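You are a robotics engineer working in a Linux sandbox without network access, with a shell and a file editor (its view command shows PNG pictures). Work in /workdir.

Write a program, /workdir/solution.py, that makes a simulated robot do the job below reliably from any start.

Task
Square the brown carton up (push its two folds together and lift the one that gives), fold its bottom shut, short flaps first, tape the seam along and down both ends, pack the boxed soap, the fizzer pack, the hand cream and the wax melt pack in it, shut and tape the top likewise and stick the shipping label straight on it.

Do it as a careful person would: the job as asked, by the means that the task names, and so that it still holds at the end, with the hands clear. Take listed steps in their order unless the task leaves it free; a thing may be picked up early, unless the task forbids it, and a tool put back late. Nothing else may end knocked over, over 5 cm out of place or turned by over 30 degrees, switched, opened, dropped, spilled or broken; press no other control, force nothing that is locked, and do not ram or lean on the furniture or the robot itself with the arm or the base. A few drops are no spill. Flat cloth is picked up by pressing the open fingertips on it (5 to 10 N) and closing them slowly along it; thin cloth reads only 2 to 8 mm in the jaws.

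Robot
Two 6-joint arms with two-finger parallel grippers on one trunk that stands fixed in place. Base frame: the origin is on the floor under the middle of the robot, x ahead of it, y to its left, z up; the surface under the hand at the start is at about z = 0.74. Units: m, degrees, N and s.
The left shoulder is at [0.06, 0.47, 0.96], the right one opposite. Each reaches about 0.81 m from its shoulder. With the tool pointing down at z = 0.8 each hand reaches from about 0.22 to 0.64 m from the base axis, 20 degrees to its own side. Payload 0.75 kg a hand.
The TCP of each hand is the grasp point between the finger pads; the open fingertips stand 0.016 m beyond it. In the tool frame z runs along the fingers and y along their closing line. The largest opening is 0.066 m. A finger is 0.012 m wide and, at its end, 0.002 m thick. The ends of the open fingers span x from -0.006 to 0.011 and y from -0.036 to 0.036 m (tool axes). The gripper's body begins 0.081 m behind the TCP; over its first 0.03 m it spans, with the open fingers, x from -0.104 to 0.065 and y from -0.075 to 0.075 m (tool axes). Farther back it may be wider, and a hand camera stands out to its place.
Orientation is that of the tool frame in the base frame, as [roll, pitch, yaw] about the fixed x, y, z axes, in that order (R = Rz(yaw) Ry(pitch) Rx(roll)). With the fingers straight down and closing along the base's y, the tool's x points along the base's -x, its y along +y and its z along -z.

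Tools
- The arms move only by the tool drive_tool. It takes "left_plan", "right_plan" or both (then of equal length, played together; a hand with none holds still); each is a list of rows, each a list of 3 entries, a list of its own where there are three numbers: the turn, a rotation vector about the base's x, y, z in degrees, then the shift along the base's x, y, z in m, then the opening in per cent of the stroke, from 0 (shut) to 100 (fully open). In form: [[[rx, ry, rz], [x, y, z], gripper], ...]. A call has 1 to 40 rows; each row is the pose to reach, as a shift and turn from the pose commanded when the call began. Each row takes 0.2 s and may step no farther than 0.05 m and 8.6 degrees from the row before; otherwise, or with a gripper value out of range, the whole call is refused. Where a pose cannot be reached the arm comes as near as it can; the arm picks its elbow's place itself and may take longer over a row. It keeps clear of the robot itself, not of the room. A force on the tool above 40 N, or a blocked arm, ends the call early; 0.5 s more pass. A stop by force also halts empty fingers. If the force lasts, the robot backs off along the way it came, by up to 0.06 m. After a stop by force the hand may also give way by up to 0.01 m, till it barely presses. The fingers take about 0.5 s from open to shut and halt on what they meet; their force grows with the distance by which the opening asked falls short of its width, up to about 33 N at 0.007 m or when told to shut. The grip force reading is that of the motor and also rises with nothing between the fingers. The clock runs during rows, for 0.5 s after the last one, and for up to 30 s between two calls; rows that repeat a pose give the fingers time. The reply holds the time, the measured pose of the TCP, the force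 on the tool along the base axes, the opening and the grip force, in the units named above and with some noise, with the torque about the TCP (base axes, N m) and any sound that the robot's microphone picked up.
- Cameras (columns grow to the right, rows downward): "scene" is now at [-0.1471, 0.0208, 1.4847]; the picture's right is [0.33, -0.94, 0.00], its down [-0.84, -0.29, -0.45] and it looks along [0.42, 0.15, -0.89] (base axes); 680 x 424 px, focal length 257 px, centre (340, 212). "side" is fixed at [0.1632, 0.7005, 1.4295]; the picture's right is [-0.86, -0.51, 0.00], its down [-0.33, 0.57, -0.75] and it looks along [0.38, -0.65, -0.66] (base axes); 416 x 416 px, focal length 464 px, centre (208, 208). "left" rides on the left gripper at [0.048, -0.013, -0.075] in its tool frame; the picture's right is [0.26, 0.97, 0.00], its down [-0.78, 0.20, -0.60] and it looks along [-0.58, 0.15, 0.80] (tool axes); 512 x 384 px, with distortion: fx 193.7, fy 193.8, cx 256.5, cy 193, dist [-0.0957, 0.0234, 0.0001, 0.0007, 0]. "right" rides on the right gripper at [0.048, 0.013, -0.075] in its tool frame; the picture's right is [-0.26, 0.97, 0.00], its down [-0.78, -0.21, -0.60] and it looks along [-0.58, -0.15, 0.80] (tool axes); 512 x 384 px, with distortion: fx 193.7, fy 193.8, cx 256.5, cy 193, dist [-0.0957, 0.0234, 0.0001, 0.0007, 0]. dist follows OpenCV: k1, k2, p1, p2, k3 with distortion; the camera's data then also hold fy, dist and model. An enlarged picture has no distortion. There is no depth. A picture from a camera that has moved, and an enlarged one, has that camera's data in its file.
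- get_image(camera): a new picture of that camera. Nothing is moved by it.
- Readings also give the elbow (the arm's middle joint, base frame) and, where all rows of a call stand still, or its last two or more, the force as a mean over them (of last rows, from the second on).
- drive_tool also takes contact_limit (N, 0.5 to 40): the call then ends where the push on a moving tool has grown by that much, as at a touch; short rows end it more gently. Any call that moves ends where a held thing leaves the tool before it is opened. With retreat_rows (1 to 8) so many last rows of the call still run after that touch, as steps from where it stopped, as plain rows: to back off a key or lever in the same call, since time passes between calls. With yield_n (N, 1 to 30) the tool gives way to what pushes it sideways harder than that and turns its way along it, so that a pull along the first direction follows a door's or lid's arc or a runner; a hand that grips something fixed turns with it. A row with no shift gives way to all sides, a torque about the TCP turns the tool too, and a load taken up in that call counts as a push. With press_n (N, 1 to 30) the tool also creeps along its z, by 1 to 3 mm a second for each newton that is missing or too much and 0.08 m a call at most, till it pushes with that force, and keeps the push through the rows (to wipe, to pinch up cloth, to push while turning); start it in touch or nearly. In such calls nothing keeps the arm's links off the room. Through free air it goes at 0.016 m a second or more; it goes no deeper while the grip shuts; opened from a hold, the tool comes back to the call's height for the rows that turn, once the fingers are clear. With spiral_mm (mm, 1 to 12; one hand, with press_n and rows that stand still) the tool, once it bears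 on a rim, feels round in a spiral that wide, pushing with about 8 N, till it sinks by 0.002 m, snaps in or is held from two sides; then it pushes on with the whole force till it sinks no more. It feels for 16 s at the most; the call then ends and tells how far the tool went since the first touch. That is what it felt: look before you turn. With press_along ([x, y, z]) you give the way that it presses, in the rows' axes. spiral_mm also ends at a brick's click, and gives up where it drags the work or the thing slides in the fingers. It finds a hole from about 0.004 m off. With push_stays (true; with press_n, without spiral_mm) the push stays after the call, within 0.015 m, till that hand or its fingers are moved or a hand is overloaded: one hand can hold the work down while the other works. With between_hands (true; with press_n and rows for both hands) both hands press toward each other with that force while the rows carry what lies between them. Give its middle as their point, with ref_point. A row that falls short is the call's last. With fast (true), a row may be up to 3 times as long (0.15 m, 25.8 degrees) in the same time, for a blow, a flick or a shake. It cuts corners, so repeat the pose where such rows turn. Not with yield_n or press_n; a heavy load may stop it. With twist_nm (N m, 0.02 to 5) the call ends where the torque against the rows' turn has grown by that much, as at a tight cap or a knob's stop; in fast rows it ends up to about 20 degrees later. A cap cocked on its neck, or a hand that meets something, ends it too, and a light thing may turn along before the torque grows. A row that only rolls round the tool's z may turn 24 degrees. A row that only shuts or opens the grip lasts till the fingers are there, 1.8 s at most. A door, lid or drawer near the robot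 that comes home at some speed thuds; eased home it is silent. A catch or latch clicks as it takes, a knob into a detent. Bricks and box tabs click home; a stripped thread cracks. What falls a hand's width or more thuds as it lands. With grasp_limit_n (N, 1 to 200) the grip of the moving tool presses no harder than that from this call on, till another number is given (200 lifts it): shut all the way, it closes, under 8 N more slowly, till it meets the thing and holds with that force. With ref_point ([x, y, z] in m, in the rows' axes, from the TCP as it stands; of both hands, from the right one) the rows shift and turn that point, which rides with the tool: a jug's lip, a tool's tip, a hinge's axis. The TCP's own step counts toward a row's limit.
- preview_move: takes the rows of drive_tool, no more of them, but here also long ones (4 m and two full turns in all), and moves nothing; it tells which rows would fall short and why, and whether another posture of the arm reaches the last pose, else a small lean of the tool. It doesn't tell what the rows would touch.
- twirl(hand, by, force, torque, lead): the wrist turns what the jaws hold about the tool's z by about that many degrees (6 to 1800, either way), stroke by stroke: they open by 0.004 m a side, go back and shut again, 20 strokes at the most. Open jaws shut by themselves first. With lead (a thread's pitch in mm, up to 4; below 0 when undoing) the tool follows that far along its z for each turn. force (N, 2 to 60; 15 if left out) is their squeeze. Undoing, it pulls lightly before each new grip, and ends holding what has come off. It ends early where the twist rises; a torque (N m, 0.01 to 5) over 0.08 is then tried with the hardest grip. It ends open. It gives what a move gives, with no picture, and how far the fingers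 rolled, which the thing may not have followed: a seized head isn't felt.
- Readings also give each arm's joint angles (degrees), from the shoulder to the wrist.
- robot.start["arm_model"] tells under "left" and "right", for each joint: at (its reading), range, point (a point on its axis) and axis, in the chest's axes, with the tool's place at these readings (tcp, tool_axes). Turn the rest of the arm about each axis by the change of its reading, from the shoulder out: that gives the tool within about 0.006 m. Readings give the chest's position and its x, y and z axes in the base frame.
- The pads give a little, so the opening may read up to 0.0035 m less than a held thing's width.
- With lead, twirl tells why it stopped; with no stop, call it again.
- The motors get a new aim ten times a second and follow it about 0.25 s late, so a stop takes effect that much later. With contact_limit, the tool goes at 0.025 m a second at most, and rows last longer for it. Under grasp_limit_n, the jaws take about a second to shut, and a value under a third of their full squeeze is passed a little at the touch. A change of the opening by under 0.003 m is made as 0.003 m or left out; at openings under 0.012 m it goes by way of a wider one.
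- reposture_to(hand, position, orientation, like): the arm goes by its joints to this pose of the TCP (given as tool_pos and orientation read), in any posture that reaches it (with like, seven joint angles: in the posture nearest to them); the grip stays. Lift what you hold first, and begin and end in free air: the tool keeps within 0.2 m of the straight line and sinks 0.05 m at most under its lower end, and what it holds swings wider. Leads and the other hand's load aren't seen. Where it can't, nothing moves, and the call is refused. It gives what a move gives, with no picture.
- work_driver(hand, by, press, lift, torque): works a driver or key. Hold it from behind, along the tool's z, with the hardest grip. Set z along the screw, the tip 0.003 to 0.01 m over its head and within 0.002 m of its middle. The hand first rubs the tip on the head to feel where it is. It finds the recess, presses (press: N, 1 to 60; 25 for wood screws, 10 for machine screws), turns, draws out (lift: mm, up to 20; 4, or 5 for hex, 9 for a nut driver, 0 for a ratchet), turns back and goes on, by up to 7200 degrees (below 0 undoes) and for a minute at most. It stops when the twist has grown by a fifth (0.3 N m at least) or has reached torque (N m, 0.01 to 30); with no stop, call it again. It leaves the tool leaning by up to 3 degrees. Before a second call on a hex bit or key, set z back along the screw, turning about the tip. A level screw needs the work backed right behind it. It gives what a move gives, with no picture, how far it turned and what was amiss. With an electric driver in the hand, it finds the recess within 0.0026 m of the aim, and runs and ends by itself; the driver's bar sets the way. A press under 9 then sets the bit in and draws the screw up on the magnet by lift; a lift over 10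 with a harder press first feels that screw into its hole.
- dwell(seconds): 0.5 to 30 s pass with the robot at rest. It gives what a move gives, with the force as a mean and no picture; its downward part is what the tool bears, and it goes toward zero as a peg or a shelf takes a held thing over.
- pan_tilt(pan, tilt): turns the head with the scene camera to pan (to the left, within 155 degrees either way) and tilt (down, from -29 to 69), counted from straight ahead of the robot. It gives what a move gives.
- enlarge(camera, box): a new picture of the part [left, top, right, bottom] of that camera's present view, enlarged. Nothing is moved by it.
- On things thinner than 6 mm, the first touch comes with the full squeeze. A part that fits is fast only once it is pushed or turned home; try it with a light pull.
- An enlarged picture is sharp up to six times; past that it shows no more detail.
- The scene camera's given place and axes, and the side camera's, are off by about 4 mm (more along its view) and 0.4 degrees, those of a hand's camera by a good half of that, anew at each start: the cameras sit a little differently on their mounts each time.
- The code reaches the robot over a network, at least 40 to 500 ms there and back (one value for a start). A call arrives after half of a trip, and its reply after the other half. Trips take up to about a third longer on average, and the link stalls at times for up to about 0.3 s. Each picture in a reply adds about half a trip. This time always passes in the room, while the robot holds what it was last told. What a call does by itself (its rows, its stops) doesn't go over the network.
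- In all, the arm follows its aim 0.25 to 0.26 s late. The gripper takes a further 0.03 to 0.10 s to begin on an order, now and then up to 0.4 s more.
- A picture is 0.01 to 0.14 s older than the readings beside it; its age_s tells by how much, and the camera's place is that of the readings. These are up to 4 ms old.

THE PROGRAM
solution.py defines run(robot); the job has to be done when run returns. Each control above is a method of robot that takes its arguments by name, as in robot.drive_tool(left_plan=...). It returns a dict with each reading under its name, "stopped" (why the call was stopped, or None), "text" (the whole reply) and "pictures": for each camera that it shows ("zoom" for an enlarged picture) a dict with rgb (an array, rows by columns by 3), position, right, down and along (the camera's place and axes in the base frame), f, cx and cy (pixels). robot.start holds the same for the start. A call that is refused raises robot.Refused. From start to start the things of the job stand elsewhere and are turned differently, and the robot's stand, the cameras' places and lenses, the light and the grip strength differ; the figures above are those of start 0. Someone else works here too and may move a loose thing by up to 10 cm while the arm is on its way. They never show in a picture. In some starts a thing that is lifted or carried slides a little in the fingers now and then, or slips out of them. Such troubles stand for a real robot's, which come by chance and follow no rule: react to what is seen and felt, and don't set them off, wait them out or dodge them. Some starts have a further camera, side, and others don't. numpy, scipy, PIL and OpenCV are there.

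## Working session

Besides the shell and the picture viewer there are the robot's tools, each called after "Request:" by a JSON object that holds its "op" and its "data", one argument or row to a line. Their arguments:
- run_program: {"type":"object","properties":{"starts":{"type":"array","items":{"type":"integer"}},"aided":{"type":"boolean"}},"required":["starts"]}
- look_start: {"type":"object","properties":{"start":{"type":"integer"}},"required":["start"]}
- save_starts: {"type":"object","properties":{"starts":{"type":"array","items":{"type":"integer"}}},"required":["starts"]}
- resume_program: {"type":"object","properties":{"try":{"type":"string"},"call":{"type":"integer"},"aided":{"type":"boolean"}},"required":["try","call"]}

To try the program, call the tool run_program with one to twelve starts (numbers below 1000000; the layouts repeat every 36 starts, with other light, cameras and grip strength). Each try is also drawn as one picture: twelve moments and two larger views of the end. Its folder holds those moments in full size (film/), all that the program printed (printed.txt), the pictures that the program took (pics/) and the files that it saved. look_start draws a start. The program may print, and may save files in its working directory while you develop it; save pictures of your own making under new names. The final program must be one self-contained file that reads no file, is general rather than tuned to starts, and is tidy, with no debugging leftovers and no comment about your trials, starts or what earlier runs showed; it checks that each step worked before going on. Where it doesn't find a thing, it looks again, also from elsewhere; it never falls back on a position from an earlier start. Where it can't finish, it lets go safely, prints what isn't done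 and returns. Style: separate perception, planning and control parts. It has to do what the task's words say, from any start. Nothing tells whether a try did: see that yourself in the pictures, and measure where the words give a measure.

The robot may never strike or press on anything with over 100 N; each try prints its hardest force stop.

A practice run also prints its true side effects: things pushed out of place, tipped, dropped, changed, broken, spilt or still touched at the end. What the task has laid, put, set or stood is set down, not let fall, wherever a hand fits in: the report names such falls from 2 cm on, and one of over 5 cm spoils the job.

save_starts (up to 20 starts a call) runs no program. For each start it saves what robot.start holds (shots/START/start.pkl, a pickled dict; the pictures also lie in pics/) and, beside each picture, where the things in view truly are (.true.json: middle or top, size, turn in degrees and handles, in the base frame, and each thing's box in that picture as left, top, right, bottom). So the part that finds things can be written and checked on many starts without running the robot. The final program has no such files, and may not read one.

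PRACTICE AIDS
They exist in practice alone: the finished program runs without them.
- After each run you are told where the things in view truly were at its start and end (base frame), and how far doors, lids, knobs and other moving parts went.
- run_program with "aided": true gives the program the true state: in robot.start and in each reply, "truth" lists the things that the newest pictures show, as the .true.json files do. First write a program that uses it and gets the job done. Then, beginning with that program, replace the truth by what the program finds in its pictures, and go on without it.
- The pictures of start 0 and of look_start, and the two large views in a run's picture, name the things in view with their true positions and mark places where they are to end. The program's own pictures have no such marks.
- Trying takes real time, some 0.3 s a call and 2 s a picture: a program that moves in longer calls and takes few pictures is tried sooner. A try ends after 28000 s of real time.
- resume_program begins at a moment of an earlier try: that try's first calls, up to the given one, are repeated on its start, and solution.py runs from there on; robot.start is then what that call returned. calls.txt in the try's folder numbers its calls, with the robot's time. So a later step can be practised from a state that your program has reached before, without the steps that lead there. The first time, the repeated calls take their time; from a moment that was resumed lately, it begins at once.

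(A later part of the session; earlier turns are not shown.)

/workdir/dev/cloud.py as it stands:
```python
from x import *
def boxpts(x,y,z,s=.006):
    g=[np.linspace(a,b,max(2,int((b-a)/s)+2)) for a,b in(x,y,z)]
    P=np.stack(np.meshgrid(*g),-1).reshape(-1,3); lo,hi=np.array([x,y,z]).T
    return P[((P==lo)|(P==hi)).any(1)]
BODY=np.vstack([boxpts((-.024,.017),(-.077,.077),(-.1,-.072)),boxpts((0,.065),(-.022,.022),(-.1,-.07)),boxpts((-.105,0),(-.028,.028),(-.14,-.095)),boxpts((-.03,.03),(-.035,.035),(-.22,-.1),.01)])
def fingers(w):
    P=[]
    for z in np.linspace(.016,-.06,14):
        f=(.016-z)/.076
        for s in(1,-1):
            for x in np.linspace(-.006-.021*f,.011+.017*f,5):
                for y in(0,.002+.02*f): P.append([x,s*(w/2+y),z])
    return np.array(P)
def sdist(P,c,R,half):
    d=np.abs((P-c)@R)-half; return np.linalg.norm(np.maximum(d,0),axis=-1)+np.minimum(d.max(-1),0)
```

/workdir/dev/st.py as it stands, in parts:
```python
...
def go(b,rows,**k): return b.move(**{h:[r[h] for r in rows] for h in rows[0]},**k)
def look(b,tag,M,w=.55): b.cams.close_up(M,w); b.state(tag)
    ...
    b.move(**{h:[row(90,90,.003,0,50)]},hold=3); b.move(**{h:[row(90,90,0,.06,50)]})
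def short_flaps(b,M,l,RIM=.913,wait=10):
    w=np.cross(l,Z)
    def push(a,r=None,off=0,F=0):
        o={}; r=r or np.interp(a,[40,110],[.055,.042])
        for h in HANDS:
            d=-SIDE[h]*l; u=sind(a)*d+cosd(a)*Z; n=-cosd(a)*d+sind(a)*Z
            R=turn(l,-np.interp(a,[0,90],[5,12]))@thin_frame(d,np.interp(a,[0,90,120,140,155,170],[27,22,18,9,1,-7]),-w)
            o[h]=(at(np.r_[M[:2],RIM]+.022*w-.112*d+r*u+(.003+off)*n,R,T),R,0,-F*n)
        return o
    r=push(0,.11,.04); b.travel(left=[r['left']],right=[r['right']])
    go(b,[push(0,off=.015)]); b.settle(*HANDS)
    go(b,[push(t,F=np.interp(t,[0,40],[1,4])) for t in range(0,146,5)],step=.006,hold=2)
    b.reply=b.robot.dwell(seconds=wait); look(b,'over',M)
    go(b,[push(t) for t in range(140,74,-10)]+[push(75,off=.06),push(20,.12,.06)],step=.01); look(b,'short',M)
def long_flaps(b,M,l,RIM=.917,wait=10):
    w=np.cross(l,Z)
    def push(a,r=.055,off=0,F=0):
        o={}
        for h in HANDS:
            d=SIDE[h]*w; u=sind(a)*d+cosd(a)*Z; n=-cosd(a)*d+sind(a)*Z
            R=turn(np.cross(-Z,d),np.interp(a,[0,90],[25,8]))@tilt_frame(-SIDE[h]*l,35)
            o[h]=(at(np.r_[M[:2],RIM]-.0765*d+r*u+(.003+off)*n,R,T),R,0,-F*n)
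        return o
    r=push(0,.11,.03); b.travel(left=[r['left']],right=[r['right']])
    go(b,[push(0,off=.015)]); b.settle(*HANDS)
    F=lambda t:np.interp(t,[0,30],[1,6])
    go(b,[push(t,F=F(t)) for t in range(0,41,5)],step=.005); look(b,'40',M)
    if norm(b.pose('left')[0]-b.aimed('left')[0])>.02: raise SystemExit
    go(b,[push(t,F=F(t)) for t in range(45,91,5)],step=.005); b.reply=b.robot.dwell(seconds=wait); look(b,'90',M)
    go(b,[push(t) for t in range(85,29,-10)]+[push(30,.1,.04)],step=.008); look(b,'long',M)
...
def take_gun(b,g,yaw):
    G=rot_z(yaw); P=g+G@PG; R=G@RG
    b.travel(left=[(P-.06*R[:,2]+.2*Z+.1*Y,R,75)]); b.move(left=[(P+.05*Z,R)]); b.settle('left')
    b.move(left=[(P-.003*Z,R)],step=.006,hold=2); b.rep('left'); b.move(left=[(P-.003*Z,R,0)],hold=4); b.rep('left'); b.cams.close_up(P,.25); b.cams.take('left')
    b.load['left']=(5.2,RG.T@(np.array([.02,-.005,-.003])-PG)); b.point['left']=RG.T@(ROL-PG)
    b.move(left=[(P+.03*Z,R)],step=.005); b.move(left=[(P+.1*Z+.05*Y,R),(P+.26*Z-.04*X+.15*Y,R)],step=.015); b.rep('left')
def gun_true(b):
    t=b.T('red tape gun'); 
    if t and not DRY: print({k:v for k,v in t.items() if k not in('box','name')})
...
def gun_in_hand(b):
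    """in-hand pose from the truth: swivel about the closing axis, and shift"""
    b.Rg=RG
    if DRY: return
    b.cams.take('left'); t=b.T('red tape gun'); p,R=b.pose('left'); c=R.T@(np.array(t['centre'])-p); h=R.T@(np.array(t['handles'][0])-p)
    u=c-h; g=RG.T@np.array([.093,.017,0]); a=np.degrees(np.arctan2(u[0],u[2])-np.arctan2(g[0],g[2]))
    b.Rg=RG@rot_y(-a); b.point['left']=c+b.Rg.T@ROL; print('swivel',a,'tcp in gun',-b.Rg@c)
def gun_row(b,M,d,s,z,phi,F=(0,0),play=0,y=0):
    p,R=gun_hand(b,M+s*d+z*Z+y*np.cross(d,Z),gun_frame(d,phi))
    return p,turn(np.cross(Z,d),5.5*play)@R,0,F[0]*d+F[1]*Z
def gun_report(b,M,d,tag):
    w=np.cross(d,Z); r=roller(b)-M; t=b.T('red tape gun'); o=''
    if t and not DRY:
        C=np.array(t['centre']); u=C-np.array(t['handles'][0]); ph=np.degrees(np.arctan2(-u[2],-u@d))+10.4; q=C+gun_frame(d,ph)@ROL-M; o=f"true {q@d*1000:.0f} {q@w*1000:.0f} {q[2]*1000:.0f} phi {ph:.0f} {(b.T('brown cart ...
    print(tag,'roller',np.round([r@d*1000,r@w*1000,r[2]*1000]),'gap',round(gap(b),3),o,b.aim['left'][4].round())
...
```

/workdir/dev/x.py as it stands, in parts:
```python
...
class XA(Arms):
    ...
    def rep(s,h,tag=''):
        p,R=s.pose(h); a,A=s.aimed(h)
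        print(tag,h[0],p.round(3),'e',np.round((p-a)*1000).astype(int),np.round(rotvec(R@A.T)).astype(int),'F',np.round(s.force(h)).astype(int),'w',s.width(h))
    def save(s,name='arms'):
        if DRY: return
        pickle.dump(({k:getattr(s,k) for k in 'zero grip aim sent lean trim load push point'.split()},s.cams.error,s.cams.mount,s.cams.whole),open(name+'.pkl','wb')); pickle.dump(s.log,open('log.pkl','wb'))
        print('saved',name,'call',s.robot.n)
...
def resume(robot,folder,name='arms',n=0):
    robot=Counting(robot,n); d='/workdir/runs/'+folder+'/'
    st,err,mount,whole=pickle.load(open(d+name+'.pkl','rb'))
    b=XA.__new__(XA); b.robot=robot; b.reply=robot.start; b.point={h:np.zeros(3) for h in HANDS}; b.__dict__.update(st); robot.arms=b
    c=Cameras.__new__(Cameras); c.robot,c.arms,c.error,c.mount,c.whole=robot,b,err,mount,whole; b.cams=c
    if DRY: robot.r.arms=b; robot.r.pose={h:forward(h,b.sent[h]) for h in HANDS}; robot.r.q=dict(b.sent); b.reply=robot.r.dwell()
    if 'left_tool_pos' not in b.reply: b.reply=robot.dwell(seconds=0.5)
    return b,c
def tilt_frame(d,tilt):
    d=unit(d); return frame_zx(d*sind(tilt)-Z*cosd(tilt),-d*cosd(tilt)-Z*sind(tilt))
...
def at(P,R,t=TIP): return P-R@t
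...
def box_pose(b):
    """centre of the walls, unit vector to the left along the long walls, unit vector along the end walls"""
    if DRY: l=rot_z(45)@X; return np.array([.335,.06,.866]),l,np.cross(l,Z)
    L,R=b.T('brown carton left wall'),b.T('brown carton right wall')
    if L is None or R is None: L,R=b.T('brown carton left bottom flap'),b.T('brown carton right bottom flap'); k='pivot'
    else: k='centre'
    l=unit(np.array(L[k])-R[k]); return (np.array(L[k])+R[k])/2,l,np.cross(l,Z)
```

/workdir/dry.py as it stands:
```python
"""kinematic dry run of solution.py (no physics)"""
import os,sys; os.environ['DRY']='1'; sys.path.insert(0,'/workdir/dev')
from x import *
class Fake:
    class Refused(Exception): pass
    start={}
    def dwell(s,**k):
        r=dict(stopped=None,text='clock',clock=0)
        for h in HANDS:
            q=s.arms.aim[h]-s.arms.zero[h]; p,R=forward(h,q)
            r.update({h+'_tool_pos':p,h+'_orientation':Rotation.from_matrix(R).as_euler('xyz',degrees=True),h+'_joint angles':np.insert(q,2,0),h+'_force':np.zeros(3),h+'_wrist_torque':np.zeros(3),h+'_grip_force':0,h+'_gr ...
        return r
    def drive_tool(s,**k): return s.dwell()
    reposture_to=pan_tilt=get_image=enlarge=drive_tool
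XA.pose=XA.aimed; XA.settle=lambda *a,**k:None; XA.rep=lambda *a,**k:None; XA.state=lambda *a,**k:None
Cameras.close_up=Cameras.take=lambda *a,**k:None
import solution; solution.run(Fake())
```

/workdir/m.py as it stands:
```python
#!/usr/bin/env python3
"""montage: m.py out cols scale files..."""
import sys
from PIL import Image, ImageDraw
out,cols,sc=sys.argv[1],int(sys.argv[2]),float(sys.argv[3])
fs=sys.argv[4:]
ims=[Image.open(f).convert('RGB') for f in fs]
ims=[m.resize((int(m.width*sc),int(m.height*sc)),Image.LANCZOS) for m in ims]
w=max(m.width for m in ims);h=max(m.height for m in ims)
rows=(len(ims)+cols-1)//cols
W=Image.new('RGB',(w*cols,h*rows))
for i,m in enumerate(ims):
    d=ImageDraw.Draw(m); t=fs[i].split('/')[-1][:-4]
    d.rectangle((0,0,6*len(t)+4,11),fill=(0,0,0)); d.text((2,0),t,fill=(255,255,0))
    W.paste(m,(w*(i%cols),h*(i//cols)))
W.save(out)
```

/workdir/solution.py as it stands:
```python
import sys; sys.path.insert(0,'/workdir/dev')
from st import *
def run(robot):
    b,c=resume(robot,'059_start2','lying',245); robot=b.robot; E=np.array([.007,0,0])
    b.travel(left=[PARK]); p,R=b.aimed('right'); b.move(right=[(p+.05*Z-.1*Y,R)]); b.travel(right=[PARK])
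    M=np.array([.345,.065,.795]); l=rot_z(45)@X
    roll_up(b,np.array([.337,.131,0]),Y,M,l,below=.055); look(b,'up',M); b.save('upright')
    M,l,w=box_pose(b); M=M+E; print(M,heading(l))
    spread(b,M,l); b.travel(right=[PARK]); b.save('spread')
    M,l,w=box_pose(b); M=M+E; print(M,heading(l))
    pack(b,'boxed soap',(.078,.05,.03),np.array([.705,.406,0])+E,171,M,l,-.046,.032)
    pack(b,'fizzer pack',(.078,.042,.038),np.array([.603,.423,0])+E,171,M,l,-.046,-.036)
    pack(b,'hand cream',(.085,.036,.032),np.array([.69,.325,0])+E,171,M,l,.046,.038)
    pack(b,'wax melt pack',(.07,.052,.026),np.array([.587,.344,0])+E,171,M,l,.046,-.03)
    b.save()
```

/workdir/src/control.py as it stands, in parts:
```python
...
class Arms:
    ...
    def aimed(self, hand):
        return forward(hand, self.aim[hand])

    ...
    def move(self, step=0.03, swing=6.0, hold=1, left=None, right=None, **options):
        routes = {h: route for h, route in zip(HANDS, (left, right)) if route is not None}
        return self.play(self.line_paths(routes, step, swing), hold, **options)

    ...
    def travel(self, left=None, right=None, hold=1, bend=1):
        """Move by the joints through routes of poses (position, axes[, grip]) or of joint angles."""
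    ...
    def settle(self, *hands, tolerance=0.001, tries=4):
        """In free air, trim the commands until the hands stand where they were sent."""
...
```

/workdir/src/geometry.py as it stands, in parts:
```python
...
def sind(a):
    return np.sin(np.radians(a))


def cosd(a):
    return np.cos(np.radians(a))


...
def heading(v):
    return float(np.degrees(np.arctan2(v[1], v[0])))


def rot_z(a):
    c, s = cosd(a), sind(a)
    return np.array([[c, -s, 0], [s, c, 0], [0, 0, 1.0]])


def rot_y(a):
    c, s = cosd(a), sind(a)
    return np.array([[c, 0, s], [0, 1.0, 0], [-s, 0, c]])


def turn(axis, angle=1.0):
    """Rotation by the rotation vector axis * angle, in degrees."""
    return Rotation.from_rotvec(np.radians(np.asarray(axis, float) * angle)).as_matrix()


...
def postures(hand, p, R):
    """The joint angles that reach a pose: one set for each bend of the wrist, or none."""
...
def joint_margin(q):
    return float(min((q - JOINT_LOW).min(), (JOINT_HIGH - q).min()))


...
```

```bash
cd /workdir && for r in 052 055 056; do echo "## $r"; cat runs/${r}_start2/solution.py; done
```

```text
## 052
import sys; sys.path.insert(0,'/workdir/dev')
from st import *
def run(robot):
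    b,c=resume(robot,'050_start2','arms',145)
    M=np.array([.33,.0605,.9205]); d=unit([.7312,.6822,0]); w=np.cross(d,Z)
    p2,R2=b.aimed('right'); b.move(right=[(p2+.05*Z-.1*Y,R2)]); b.travel(right=[PARK])
    p,R=b.aimed('left'); b.move(left=[(p+.05*Z+.05*Y,R)])
    take_gun(b,np.array([.594,-.013,.769]),-77); gun_true(b); gun_in_hand(b)
    def L(s,z,phi,F=(0,0),y=0): return (*gun_hand(b,M+s*d+z*Z+y*w,gun_frame(d,phi)),0,F[0]*d+F[1]*Z)
    b.move(left=[L(.05,.05,70,y=-.2),L(0,.0,85,y=-.2)],step=.015,swing=4); gun_in_hand(b); b.save('gun')
    TM=np.array([.011,0,.016])
    def H(s,z,F=0,yaw=0): RR=rot_z(yaw)@tilt_frame(d,35); return (at(M+s*d+z*Z,RR,TM),RR,100,-F*Z)
    b.travel(right=[H(.07,.07)]); b.settle('right'); print(gap(b),b.aim['right'].round())
    b.move(right=[H(.07,.033,2),H(.07,0,8)],step=.004,hold=2); b.rep('right'); look(b,'held',M); print(gap(b))
    b.move(right=[H(.07,0,8,a) for a in range(5,46,5)]+[H(.07,0,12,45)],hold=2); b.rep('right'); look(b,'yawed',M); print(gap(b),b.aim['right'].round())
    for r in [L(-.1,.02,92,y=-.16),L(-.17,.0,92,y=-.08),L(-.16,-.055,92)]: b.move(left=[r],step=.015,swing=4); print(gap(b))
    b.settle('left'); b.rep('left'); gun_in_hand(b); look(b,'ready',M); print(box_pose(b))
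    b.save('ready')
## 055
import sys; sys.path.insert(0,'/workdir/dev')
from st import *
def run(robot):
    b,c=resume(robot,'052_start2','ready',183); gun_in_hand(b)
    M=np.array([.3275,.058,.9205]); d=unit([.7357,.6773,0]); w=np.cross(d,Z)
    def L(s,z,phi,F=(0,0),y=0): return (*gun_hand(b,M+s*d+z*Z+y*w,gun_frame(d,phi)),0,F[0]*d+F[1]*Z)
    TM=np.array([.011,0,.016])
    def H(s,z,F=0,yaw=0,y=0): RR=rot_z(yaw)@tilt_frame(d,35); return (at(M+s*d+z*Z+y*w,RR,TM),RR,100,-F*Z)
    def step(rows,tag,side=0):
        ok=b.move(left=rows,step=.003,swing=2,hold=2); r=roller(b)-M
        if side: robot.enlarge(camera='side',box=[170,140,290,260])
        else: c.close_up(M+r,.3)
        t=b.T('red tape gun'); o=''
        if t and not DRY:
            C=np.array(t['centre']); u=C-np.array(t['handles'][0]); ph=np.degrees(np.arctan2(-u[2],-u@d))+10.4; q=C+gun_frame(d,ph)@ROL-M; o=f"true {q@d*1000:.0f} {q@w*1000:.0f} {q[2]*1000:.0f} phi {ph:.0f} {b.T('brown carton')['centre']}"
        print(tag,'roller',np.round([r@d*1000,r@w*1000,r[2]*1000]),'gap',round(gap(b),3),o,b.aim['left'][4].round())
        if not ok: raise SystemExit
    b.move(right=[H(.07,0,16,45)])
    step([L(-.1255,-.06,90,(0,0)),L(-.1255,-.06,90,(9,0)),L(-.1255,-.005,90,(9,1))],'wall')
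    step([L(-.1255,.008,90,(9,1))],'corner')
    step([L(-.112,.012,90,(5,-2)),L(-.10,.012,90,(3,-9)),L(-.065,.012,90,(2,-11))],'top')
    b.move(right=[H(.07,.002,0,45),H(.07,.02,0,45),H(.07,.05,0,45,.12),H(-.03,.08,0,30,.17)],step=.01)
    step([L(.0,.012,65,(2,-10)),L(.08,.012,40,(2,-9))],'far')
    b.move(right=[H(-.06,.03,0,0,0)]); b.move(right=[H(-.06,0,16,0,0)],step=.005); b.save('far')
    step([L(.1,.012,28,(2,-8))],'28',1)
    step([L(.122,.012,28,(1,-6)),L(.128,0,28,(0,-2))],'edge',1)
    step([L(.1255,-.008,28,(-7,-2)),L(.1255,-.06,28,(-8,-2))],'down',1); b.save('down')
    step([L(.1255,-.06,40,(-7,0))],'40',1)
    step([L(.1255,-.06,55,(-6,0))],'55',1)
    step([L(.16,-.06,55,(0,0)),L(.2,.03,55,(0,0))],'off',1)
    b.save()
## 056
import sys; sys.path.insert(0,'/workdir/dev')
from st import *
def run(robot):
    b,c=resume(robot,'055_start2','far',199); b.Rg=RG@rot_y(4.5); robot=b.robot
    M=np.array([.324,.059,.9205]); d=unit([.7357,.6773,0]); w=np.cross(d,Z)
    L=lambda *a,**k:gun_row(b,M,d,*a,**k)
    def step(rows,tag):
        ok=b.move(left=rows,step=.003,swing=2,hold=2); robot.enlarge(camera='side',box=[170,140,290,260]); gun_report(b,M,d,tag)
    step([L(.1,.012,27,(2,-8),-1),L(.118,.012,27,(1,-5),-1),L(.128,0,30,(0,-1),0),L(.1255,-.008,33,(-6,-1),1),L(.1255,-.055,33,(-8,-2),1)],'down')
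    step([L(.1255,-.055,45,(-7,-1),1)],'45')
    step([L(.1255,-.055,58,(-6,0),1)],'58')
    step([L(.16,-.05,58,(0,0),1),L(.2,.05,58,(0,0),1)],'off')
    p,R=b.aimed('right'); b.move(right=[(p+.002*Z,R,100,0*Z),(p+.05*Z,R)]); b.save('taped')
    put_gun(b,np.array([.601,-.013,.769]),-77); b.save('put')
    M=np.array([.331,.059,0]); row=tip_rows(M,42.6,np.array([.335,.13,0]),90)
    r=row(0,0,.04); b.travel(left=[(r['left'][0]+.08*Z,r['left'][1],70),r['left']])
    p,R=b.aimed('right'); b.move(right=[(p+.08*Z-.1*d,R)]); b.travel(right=[(r['right'][0]+.1*Z,r['right'][1],70),r['right']],bend=-1); b.settle(*HANDS)
    look(b,'pre',M+.85*Z); b.save('pre')
    go(b,[row(0,0,0,0),row(0,0,0,10)],step=.005,hold=2); b.rep('left'); b.rep('right')
    go(b,[row(0,.02,0,10)],step=.004,hold=5); look(b,'lift',M+.85*Z)
    for a0,a1 in((5,45),(50,90)):
        go(b,[row(a,.02,0,10) for a in range(a0,a1+1,5)]); look(b,a1,M+.85*Z); b.rep('left'); b.rep('right')
    go(b,[row(90,0,0,10)],step=.004); go(b,[row(90,0,0,0),row(90,0,.03)],step=.006); look(b,'down',M+.85*Z)
    b.save()
```

```bash
cd /workdir && python3 - <<'E'
s=open('dev/st.py').read()
s=s.replace("def short_flaps(b,M,l,RIM=.913,wait=10):","def short_flaps(b,M,l,RIM=.913,wait=10,most=145):").replace("for t in range(0,146,5)],step=.006,hold=2)","for t in range(0,most+1,5)],step=.006,hold=2)").replace("for t in range(140,74,-10)]","for t in range(most-5,74,-10)]")
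s=s.replace("def long_flaps(b,M,l,RIM=.917,wait=10):","def long_flaps(b,M,l,RIM=.917,wait=10,a0=0):")
s=s.replace("R=turn(np.cross(-Z,d),np.interp(a,[0,90],[25,8]))@tilt_frame(-SIDE[h]*l,35)","R=turn(np.cross(-Z,d),np.interp(a,[-70,0,90],[62,25,8]))@tilt_frame(-SIDE[h]*l,35)")
s=s.replace("""    r=push(0,.11,.03); b.travel(left=[r['left']],right=[r['right']])
    go(b,[push(0,off=.015)]); b.settle(*HANDS)
    F=lambda t:np.interp(t,[0,30],[1,6])
    go(b,[push(t,F=F(t)) for t in range(0,41,5)],step=.005); look(b,'40',M)""","""    r=push(0,.13,.03-a0*.0016); b.travel(left=[r['left']],right=[r['right']])
    if a0: go(b,[push(a0,.11,.02)])
    go(b,[push(a0,off=.015)]); b.settle(*HANDS)
    F=lambda t:np.interp(t,[a0,a0+30,0,30] if a0 else [0,30],[1,3,4,6] if a0 else [1,6])
    if a0: go(b,[push(t,F=F(t)) for t in range(a0,1,5)],step=.005); look(b,'0',M)
    go(b,[push(t,F=F(t)) for t in range(0,41,5)],step=.005); look(b,'40',M)""")
s+='''
TM=np.array([.011,0,.016])
def tape(b,M,d,side=True):
    w=np.cross(d,Z); c=b.cams
    L=lambda *a,**k:gun_row(b,M,d,*a,**k)
    def H(s,z,F=0,yaw=0,y=0): RR=rot_z(yaw)@tilt_frame(d,35); return (at(M+s*d+z*Z+y*w,RR,TM),RR,100,-F*Z)
    def step(rows,tag):
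        ok=b.move(left=rows,step=.003,swing=2,hold=2)
        b.robot.enlarge(camera='side',box=[150,140,310,300]); gun_report(b,M,d,tag)
        if not ok: raise SystemExit
    b.move(left=[L(.05,.1,70,y=-.2),L(0,.05,85,y=-.2)],step=.015,swing=4); gun_in_hand(b)
    b.travel(right=[H(.07,.07)]); b.settle('right')
    b.move(right=[H(.07,.033,2),H(.07,0,8)],step=.004,hold=2)
    b.move(right=[H(.07,0,8,a) for a in range(5,46,5)]+[H(.07,0,16,45)],hold=2); b.rep('right'); look(b,'yawed',M)
    b.move(left=[L(-.1,.03,92,y=-.16),L(-.17,.0,92,y=-.08),L(-.16,-.055,92)],step=.015,swing=4); b.settle('left'); gun_in_hand(b); b.save('ready')
    step([L(-.1255,-.06,90,(0,0)),L(-.1255,-.06,90,(9,0)),L(-.1255,-.005,90,(9,1))],'wall')
    step([L(-.1255,.008,90,(9,1)),L(-.112,.012,90,(5,-2)),L(-.10,.012,90,(3,-9)),L(-.065,.012,90,(2,-11))],'top')
    b.move(right=[H(.07,.002,0,45),H(.07,.02,0,45),H(.07,.05,0,45,.12),H(-.03,.08,0,30,.17)],step=.01)
    step([L(.0,.012,65,(2,-10)),L(.08,.012,40,(2,-9))],'far')
    b.move(right=[H(-.06,.03,0,0,0)]); b.move(right=[H(-.06,0,16,0,0)],step=.005); b.save('far')
    step([L(.1,.012,27,(2,-8),-1),L(.12,.012,27,(1,-5),-1),L(.14,.008,28,(0,-1),0)],'over')
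    step([L(.14,-.008,30,(0,0),0),L(.1255,-.008,33,(-7,-1),1)],'edge')
    step([L(.1255,-.055,33,(-8,-2),1)],'down'); b.save('down')
    step([L(.1255,-.055,45,(-7,-1),1)],'45')
    step([L(.1255,-.055,58,(-6,0),1)],'58')
    step([L(.16,-.05,58,(0,0),1),L(.2,.05,58,(0,0),1)],'off')
    p,R=b.aimed('right'); b.move(right=[(p+.002*Z,R,100,0*Z),(p+.05*Z,R)])
'''
open('dev/st.py','w').write(s)
open('solution.py','w').write('''import sys; sys.path.insert(0,'/workdir/dev')
from st import *
def run(robot):
    b,c=resume(robot,'060_start2','arms',339); robot=b.robot; E=np.array([.007,0,0])
    b.move(left=[(None,None,0)],grasp_limit_n=200)
    M=np.array([.334,.065,.795])+E; l=rot_z(46)@X
    short_flaps(b,M,l,.8425,30,140); b.save('short')
    long_flaps(b,M,l,.8465,10,-60); b.save('long')
    M,l,w=box_pose(b); M=np.r_[M[:2],.85]+E; print(M,heading(l))
    p2,R2=b.aimed('right'); b.move(right=[(p2+.05*Z-.1*Y,R2)]); b.travel(right=[PARK])
    p,R=b.aimed('left'); b.move(left=[(p+.05*Z+.05*Y,R)])
    take_gun(b,np.array([.601,-.013,.769]),-77); gun_true(b); gun_in_hand(b); b.save('gun')
    tape(b,M,l); b.save()
''')
E
python3 dry.py
```

```text
  WARN left margin 4 jump 340 sing 41 q [ 34.  -2. 162. 120.  52. 130.]
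  WARN left margin -3 jump 356 sing 39 q [  40.    7.  122.   57.   46. -142.]
[0.342 0.06  0.85 ] 45.0
wall roller [-126.   -0.   -5.] gap 0.048  51.0
top roller [-65.  -0.  12.] gap 0.029  48.0
far roller [80. -0. 12.] gap 0.149  66.0
over roller [140.   0.   8.] gap 0.174  81.0
edge roller [114.  -0.   6.] gap 0.148  78.0
down roller [114.  -0. -41.] gap 0.152  77.0
45 roller [111.  -0. -44.] gap 0.144  67.0
58 roller [109.  -0. -47.] gap 0.122  55.0
off roller [183.   0.  58.] gap 0.175  74.0
```

```bash
cd /workdir && cat > /tmp/t.py <<'E'
import sys; sys.path.insert(0,'/workdir/dev')
from st import *
M=np.array([.342,.06,.8]); l=rot_z(45)@X; w=np.cross(l,Z); RIM=.847
for tilt,lean in [(35,56),(35,45),(45,56),(45,45),(55,56),(55,45),(35,35),(45,35)]:
  o=[]
  for a,r,off,ln in [(0,.13,.12,25),(-60,.11,.02,lean),(-60,.055,.015,lean),(-30,.055,0,(lean+25)/2),(0,.055,0,25)]:
    C={};Q={}
    for h in HANDS:
        d=SIDE[h]*w; u=sind(a)*d+cosd(a)*Z; n=-cosd(a)*d+sind(a)*Z
        R=turn(np.cross(-Z,d),ln)@tilt_frame(-SIDE[h]*l,tilt)
        p=at(np.r_[M[:2],RIM]-.0765*d+r*u+(.003+off)*n,R,T)
        q=postures(h,p,R)
        Q[h]=q[0] if q else np.zeros(6)
    o.append(f"{Q['left'][[2,3,5]].round()}{joint_margin(Q['right']):.0f}")
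  print(tilt,lean,*o)
E
python3 /tmp/t.py
```

```text
35 56 [ 136.   47. -130.]47 [160. 117. 133.]31 [151. 122. 129.]31 [137.  85. 180.]40 [ 120.   56. -142.]44
35 45 [ 136.   47. -130.]47 [155.  99. 159.]35 [146. 105. 153.]34 [ 133.   75. -167.]41 [ 120.   56. -142.]44
45 56 [ 136.   56. -143.]51 [155. 102. 136.]35 [145. 106. 134.]33 [133.  83. 176.]43 [ 119.   64. -152.]46
45 45 [ 136.   56. -143.]51 [151.  91. 157.]38 [142.  95. 155.]37 [ 131.   77. -174.]44 [ 119.   64. -152.]46
55 56 [ 136.   62. -152.]54 [149.  91. 138.]37 [139.  95. 138.]34 [129.  81. 173.]44 [ 116.   68. -159.]40
55 45 [ 136.   62. -152.]54 [146.  84. 156.]40 [136.  88. 156.]37 [ 127.   77. -178.]45 [ 116.   68. -159.]40
35 35 [ 136.   47. -130.]47 [ 149.   80. -176.]38 [141.  86. 178.]37 [ 130.   66. -156.]42 [ 120.   56. -142.]44
45 35 [ 136.   56. -143.]51 [147.  79. 177.]41 [137.  83. 174.]39 [ 128.   71. -165.]45 [ 119.   64. -152.]46
```

```bash
cd /workdir && python3 - <<'E'
s=open('dev/st.py').read()
s=s.replace("[62,25,8]))@tilt_frame(-SIDE[h]*l,35)","[56,25,8]))@tilt_frame(-SIDE[h]*l,35)@rot_z(180*(h=='left'))")
open('dev/st.py','w').write(s)
E
python3 dry.py | head -4
```

```text
[0.342 0.06  0.85 ] 45.0
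wall roller [-126.   -0.   -5.] gap 0.048  51.0
top roller [-65.  -0.  12.] gap 0.029  48.0
far roller [80. -0. 12.] gap 0.149  66.0
```

Request:
{"op": "resume_program", "data": {
  "try": "060_start2",
  "call": 339,
  "aided": true
}}

```text
start 2: the program ran to its end; ended at 977 s after 64 calls; force stops 0; side effects: tape gun is still touched; picture: runs/061_start2/film.png
truly, at the start (base frame, m): brown carton middle [0.343, 0.183, 0.742], turned -87.0 degrees; boxed soap middle [0.705, 0.406, 0.763], turned 171.0 degrees; brown carton inside top [0.298, 0.18, 0.818], turned -87.0 degrees; fizzer pack middle [0.603, 0.423, 0.767], turned 171.0 degrees; hand cream middle [0.69, 0.325, 0.764], turned 171.0 degrees; wax melt pack middle [0.587, 0.344, 0.761], turned 171.0 degrees; shipping label middle [0.366, -0.224, 0.815], turned -88.0 degrees; pink rosette middle [0.488, 0.524, 0.786], turned -90.0 degrees; brown carton back bottom flap middle [0.262, 0.028, 0.751], turned to 0.0 degrees (shut 90.0, open 0.0); brown carton back wall middle [0.351, 0.033, 0.751], turned to 178.0 degrees (shut 90.0, open 0.0); hat box price card middle [0.562, 0.52, 0.783], turned -90.0 degrees; brown carton back top flap middle [0.44, 0.038, 0.751], turned to 0.0 degrees (shut 90.0, open 0.0); brown carton front bottom flap middle [0.254, 0.178, 0.742], turned to 0.0 degrees (shut 90.0, open 0.0); brown carton left bottom flap middle [0.256, 0.213, 0.748], turned to 0.0 degrees (shut 90.0, open 0.0); greeting card pick middle [0.628, 0.522, 0.805], turned -90.0 degrees; brown carton left wall middle [0.341, 0.218, 0.748], turned to 2.0 degrees (shut 90.0, open 0.0)
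truly, at the end (base frame, m): brown carton middle [0.406, -0.04, 0.792], turned -160.0 degrees; boxed soap middle [0.351, -0.015, 0.762], turned 22.0 degrees; fizzer pack middle [0.32, 0.056, 0.766], turned 22.0 degrees; hand cream middle [0.439, 0.008, 0.763], turned -158.0 degrees; wax melt pack middle [0.412, 0.078, 0.76], turned -159.0 degrees; shipping label middle [0.366, -0.224, 0.815], turned -88.0 degrees; red tape gun middle [0.229, -0.011, 0.986], turned 140.0 degrees; brown carton front top flap middle [0.399, -0.02, 0.875], turned to 33.8 degrees (shut 90.0, open 0.0); brown carton left top flap middle [0.45, 0.058, 0.841], turned to 87.5 degrees (shut 90.0, open 0.0); brown carton right top flap middle [0.311, 0.007, 0.842], turned to 86.5 degrees (shut 90.0, open 0.0); brown carton back top flap middle [0.365, 0.077, 0.867], turned to 50.2 degrees (shut 90.0, open 0.0); brown carton left wall middle [0.486, 0.07, 0.792], turned to 90.5 degrees (shut 90.0, open 0.0); label feeder middle [0.392, -0.222, 0.777], turned -88.0 degrees; brown carton right wall middle [0.275, -0.006, 0.792], turned to 90.5 degrees (shut 90.0, open 0.0); brown carton back wall middle [0.355, 0.105, 0.792], turned to 89.5 degrees (shut 90.0, open 0.0); brown carton back bottom flap middle [0.368, 0.069, 0.742], turned to 90.0 degrees (shut 90.0, open 0.0)
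truly, parts that move: brown carton back bottom flap turns from 90 (shut) to 0 (open) degrees: 0 at the start, 0 to 90.3 on the way, 90 at the end; brown carton back wall turns from 90 (shut) to 0 (open) degrees: 178 at the start, 87.6 to 178 on the way, 89.5 at the end; brown carton back top flap turns from 90 (shut) to 0 (open) degrees: 0 at the start, -97.3 to 90.3 on the way, 50.2 at the end; brown carton front bottom flap turns from 90 (shut) to 0 (open) degrees: 0 at the start, 0 to 90.3 on the way, 90 at the end; brown carton left bottom flap turns from 90 (shut) to 0 (open) degrees: 0 at the start, 0 to 90 on the way, 89.7 at the end; brown carton left wall turns from 90 (shut) to 0 (open) degrees: 2 at the start, 2 to 92.4 on the way, 90.5 at the end; brown carton right wall turns from 90 (shut) to 0 (open) degrees: 92.4 at the start, 90.5 to 92.4 on the way, 90.5 at the end; brown carton right bottom flap turns from 90 (shut) to 0 (open) degrees: 90 at the start, 89.7 to 90 on the way, 89.7 at the end
over babf=90.0 carton [0.388, 0.011, 0.792] y-133.0 t90 frbf=90.0 frtf=-61.3 lebf=89.7 letf=137.7 lew=92.4 ribf=89.7 ritf=134.2 riw=92.4
short batf=-55.6 carton [0.388, 0.011, 0.792] y-133.0 t90 frtf=-61.3 lebf=89.7 letf=83.4 lew=92.4 ribf=89.7 ritf=81.1 riw=92.4
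saved short call 351
0 babf=90.0 batf=2.9 carton [0.386, 0.01, 0.792] y-134.0 t90 frbf=90.0 frtf=2.2 letf=83.4 lew=92.2 ritf=81.1 riw=92.2
40 babf=90.0 batf=29.8 carton [0.39, 0.009, 0.792] y-133.0 t90 frbf=90.0 frtf=18.7 letf=85.5 lew=90.6 ritf=82.9 riw=90.6
90 babf=90.0 batf=90.3 carton [0.389, 0.009, 0.792] y-133.0 t90 frbf=90.0 frtf=90.3 letf=90.0 lew=90.6 ritf=90.0 riw=90.6
long babf=90.0 batf=50.3 carton [0.389, 0.009, 0.792] y-133.0 t90 frbf=90.0 frtf=46.2 letf=87.5 lew=90.6 ritf=87.2 riw=90.6
saved long call 367
[0.3405 0.063  0.85  ] 46.63657704161672
 l [0.576 0.029 0.767] e [2 0 1] [0 1 0] F [-6  4  3] w 0.0497
 l [0.575 0.029 0.767] e [ 2 -1  1] [0 0 0] F [-7  4  2] w 0.0218
 l [0.535 0.18  1.03 ] e [1 0 1] [0 0 0] F [ 7 -3 -5] w 0.0217
{'centre': [0.556, 0.128, 1.03], 'size': [0.307, 0.125, 0.058], 'yaw': -78.0, 'tilt': 3, 'foot_top_z': [0.993, 1.067], 'handles': [[0.519, 0.215, 1.035]]}
swivel -3.275310661840763 tcp in gun [-0.055  -0.0094 -0.0034]
saved gun call 380
swivel -2.862397371835874 tcp in gun [-0.0582 -0.0229 -0.0108]
 r [0.388 0.116 0.862] e [ 0  2 -7] [0 0 0] F [-2 -2 16] w 0.0656
yawed batf=90.3 carton [0.389, 0.009, 0.792] y-133.0 t90 frbf=90.0 frtf=90.3 gun [0.154, 0.164, 1.048] y-140.0 t89 letf=90.0 lew=90.6 ribf=89.7 ritf=90.0
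swivel 29.525651323631184 tcp in gun [-0.0585 -0.0153 -0.0047]
saved ready call 397
wall roller [-94.  -3. -19.] gap 0.022 true -110 -16 -6 phi 92 [0.388, 0.011, 0.792] 38.0
top roller [-80. -23. -23.] gap 0.004 true -94 -30 -8 phi 86 [0.388, 0.011, 0.792] 32.0
  WARN left margin -4 jump 355 sing 9 q [ 15.   9. 119. 111.  46. -79.]
```

```bash
cd /workdir && ls runs/061_start2/pics/*.png | tail -12 && python3 m.py /tmp/a.png 3 0.7 $(ls runs/061_start2/pics/*.png | tail -6)
```

```text
runs/061_start2/pics/424_zoom.png
runs/061_start2/pics/426_zoom.png
runs/061_start2/pics/429_zoom.png
runs/061_start2/pics/432_zoom.png
runs/061_start2/pics/441_zoom.png
runs/061_start2/pics/442_left.png
runs/061_start2/pics/445_left.png
runs/061_start2/pics/448_left.png
runs/061_start2/pics/457_zoom.png
runs/061_start2/pics/463_left.png
runs/061_start2/pics/466_zoom.png
runs/061_start2/pics/468_zoom.png
```

View /tmp/a.png

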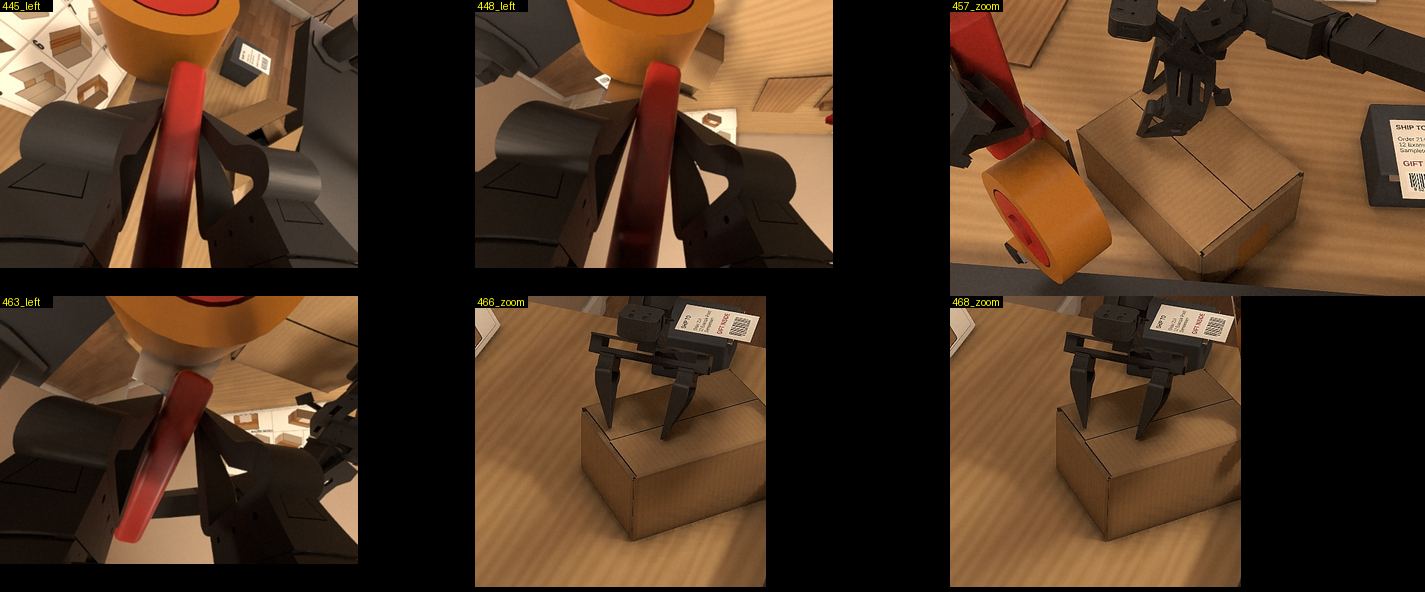

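```bash
cd /workdir && python3 - <<'E'
s=open('dev/st.py').read()
s=s.replace("[L(-.1,.03,92,y=-.16),L(-.17,.0,92,y=-.08),L(-.16,-.055,92)]","[L(-.08,.07,90,y=-.16),L(-.145,.05,90,y=-.05),L(-.145,.02,90),L(-.145,-.055,90)]").replace("L(0,.05,85,y=-.2)","L(0,.07,85,y=-.2)")
open('dev/st.py','w').write(s)
open('solution.py','w').write('''import sys; sys.path.insert(0,'/workdir/dev')
from st import *
def run(robot):
    b,c=resume(robot,'061_start2','gun',380); robot=b.robot; b.Rg=RG@rot_y(3)
    M=np.array([.3405,.063,.85]); l=rot_z(46.6)@X
    tape(b,M,l); b.save()
''')
E
python3 dry.py
```

```text
wall roller [-125.   -0.   -5.] gap 0.052  53.0
top roller [-65.   0.  12.] gap 0.033  50.0
far roller [80. -0. 12.] gap 0.155  66.0
over roller [140.   0.   8.] gap 0.177  81.0
edge roller [113.  -0.   6.] gap 0.149  78.0
down roller [113.  -0. -41.] gap 0.153  76.0
45 roller [110.  -0. -44.] gap 0.142  66.0
58 roller [108.   0. -48.] gap 0.114  54.0
off roller [182.   0.  57.] gap 0.172  73.0
```

Request:
{"op": "resume_program", "data": {
  "try": "061_start2",
  "call": 380,
  "aided": true
}}

```text
start 2: the program ran to its end; ended at 1042 s after 42 calls; force stops 0; side effects: tape gun is still touched; picture: runs/062_start2/film.png
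truly, at the start (base frame, m): brown carton middle [0.343, 0.183, 0.742], turned -87.0 degrees; boxed soap middle [0.705, 0.406, 0.763], turned 171.0 degrees; brown carton inside top [0.298, 0.18, 0.818], turned -87.0 degrees; fizzer pack middle [0.603, 0.423, 0.767], turned 171.0 degrees; hand cream middle [0.69, 0.325, 0.764], turned 171.0 degrees; wax melt pack middle [0.587, 0.344, 0.761], turned 171.0 degrees; shipping label middle [0.366, -0.224, 0.815], turned -88.0 degrees; pink rosette middle [0.488, 0.524, 0.786], turned -90.0 degrees; brown carton back bottom flap middle [0.262, 0.028, 0.751], turned to 0.0 degrees (shut 90.0, open 0.0); brown carton back wall middle [0.351, 0.033, 0.751], turned to 178.0 degrees (shut 90.0, open 0.0); hat box price card middle [0.562, 0.52, 0.783], turned -90.0 degrees; brown carton back top flap middle [0.44, 0.038, 0.751], turned to 0.0 degrees (shut 90.0, open 0.0); brown carton front bottom flap middle [0.254, 0.178, 0.742], turned to 0.0 degrees (shut 90.0, open 0.0); brown carton left bottom flap middle [0.256, 0.213, 0.748], turned to 0.0 degrees (shut 90.0, open 0.0); greeting card pick middle [0.628, 0.522, 0.805], turned -90.0 degrees; brown carton left wall middle [0.341, 0.218, 0.748], turned to 2.0 degrees (shut 90.0, open 0.0)
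truly, at the end (base frame, m): brown carton middle [0.389, 0.01, 0.792], turned -133.0 degrees; boxed soap middle [0.329, 0.009, 0.762], turned 49.0 degrees; hand cream middle [0.397, 0.068, 0.763], turned -131.0 degrees; shipping label middle [0.366, -0.224, 0.815], turned -88.0 degrees; brown carton right top flap middle [0.284, 0.01, 0.839], turned to 90.0 degrees (shut 90.0, open 0.0); red tape gun middle [0.502, 0.226, 1.043], turned -128.0 degrees; brown carton back top flap middle [0.307, 0.091, 0.843], turned to 90.3 degrees (shut 90.0, open 0.0); brown carton front top flap middle [0.362, 0.037, 0.843], turned to 90.3 degrees (shut 90.0, open 0.0); brown carton right wall middle [0.257, -0.017, 0.792], turned to 90.5 degrees (shut 90.0, open 0.0); brown carton left top flap middle [0.384, 0.118, 0.839], turned to 90.0 degrees (shut 90.0, open 0.0); brown carton back wall middle [0.279, 0.117, 0.792], turned to 89.5 degrees (shut 90.0, open 0.0); brown carton right bottom flap middle [0.284, 0.01, 0.745], turned to 89.7 degrees (shut 90.0, open 0.0); brown carton back bottom flap middle [0.307, 0.091, 0.742], turned to 90.0 degrees (shut 90.0, open 0.0); brown carton left wall middle [0.411, 0.145, 0.792], turned to 90.5 degrees (shut 90.0, open 0.0); label feeder middle [0.392, -0.222, 0.777], turned -88.0 degrees; greeting card pick middle [0.628, 0.522, 0.805], turned -90.0 degrees
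truly, parts that move: brown carton back bottom flap turns from 90 (shut) to 0 (open) degrees: 0 at the start, 0 to 90.2 on the way, 90 at the end; brown carton back wall turns from 90 (shut) to 0 (open) degrees: 178 at the start, 87.6 to 178 on the way, 89.5 at the end; brown carton back top flap turns from 90 (shut) to 0 (open) degrees: 0 at the start, -55.6 to 90.3 on the way, 90.3 at the end; brown carton front bottom flap turns from 90 (shut) to 0 (open) degrees: 0 at the start, 0 to 90.2 on the way, 90 at the end; brown carton left bottom flap turns from 90 (shut) to 0 (open) degrees: 0 at the start, 0 to 89.9 on the way, 89.7 at the end; brown carton left wall turns from 90 (shut) to 0 (open) degrees: 2 at the start, 2 to 92.4 on the way, 90.5 at the end; brown carton left top flap turns from 90 (shut) to 0 (open) degrees: 0 at the start, 0 to 137.7 on the way, 90 at the end; brown carton front top flap turns from 90 (shut) to 0 (open) degrees: -61.3 at the start, -61.3 to 90.3 on the way, 90.3 at the end
swivel -7.773458954512764 tcp in gun [-0.0621 -0.0221 -0.0024]
 r [0.387 0.115 0.862] e [-1  1 -7] [0 0 0] F [ 0 -1 19] w 0.0656
yawed batf=90.3 carton [0.389, 0.009, 0.792] y-133.0 t90 frbf=90.0 frtf=90.3 gun [0.163, 0.156, 1.064] y-87.0 t95 lebf=89.7 letf=90.0 lew=90.6 ritf=90.0
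swivel -7.937814789145802 tcp in gun [-0.0635 -0.0234 -0.0036]
saved ready call 397
  TEXT ['heard: rip, snap, rip, rip']
wall roller [-101.   14.    6.] gap 0.04 true -122 10 3 phi 86 [0.389, 0.009, 0.792] 63.0
  TEXT ['heard: rip, rip']
top roller [-60.  -1.   8.] gap 0.025 true -58 1 7 phi 91 [0.389, 0.01, 0.792] 61.0
  TEXT ['heard: rip, rip, rip']
far roller [91. -5. -2.] gap 0.169 true 75 -1 7 phi 36 [0.389, 0.01, 0.792] 75.0
saved far call 408
  TEXT ['heard: rip']
over roller [143.  -2.   1.] gap 0.191 true 147 3 -13 phi 33 [0.389, 0.01, 0.792] 89.0
  TEXT ['heard: rip']
edge roller [113.  -2.  -1.] gap 0.164 true 123 5 -22 phi 34 [0.389, 0.01, 0.792] 86.0
  TEXT ['heard: rip, rip, snap, rip']
down roller [114.  -3. -47.] gap 0.168 true 122 4 -67 phi 34 [0.389, 0.01, 0.792] 84.0
saved down call 414
45 roller [110.  -2. -48.] gap 0.158 true 122 5 -65 phi 45 [0.389, 0.01, 0.792] 75.0
  TEXT ['heard: snap']
58 roller [110.   1. -46.] gap 0.128 true 126 3 -59 phi 58 [0.389, 0.01, 0.792] 64.0
off roller [182.  -1.  60.] gap 0.187 true 199 5 46 phi 59 [0.389, 0.01, 0.792] 85.0
saved arms call 422
```

```bash
cd /workdir && python3 m.py /tmp/a.png 4 0.85 $(ls runs/062_start2/pics/*.png | tail -9) $(ls runs/062_start2/film/*.png | tail -1); ls runs/062_start2/film
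```

```text
00_779s.png
01_832s.png
02_832s.png
03_880s.png
04_880s.png
05_927s.png
06_927s.png
07_983s.png
08_983s.png
09_1036s.png
10_1036s.png
11_1042s.png
```

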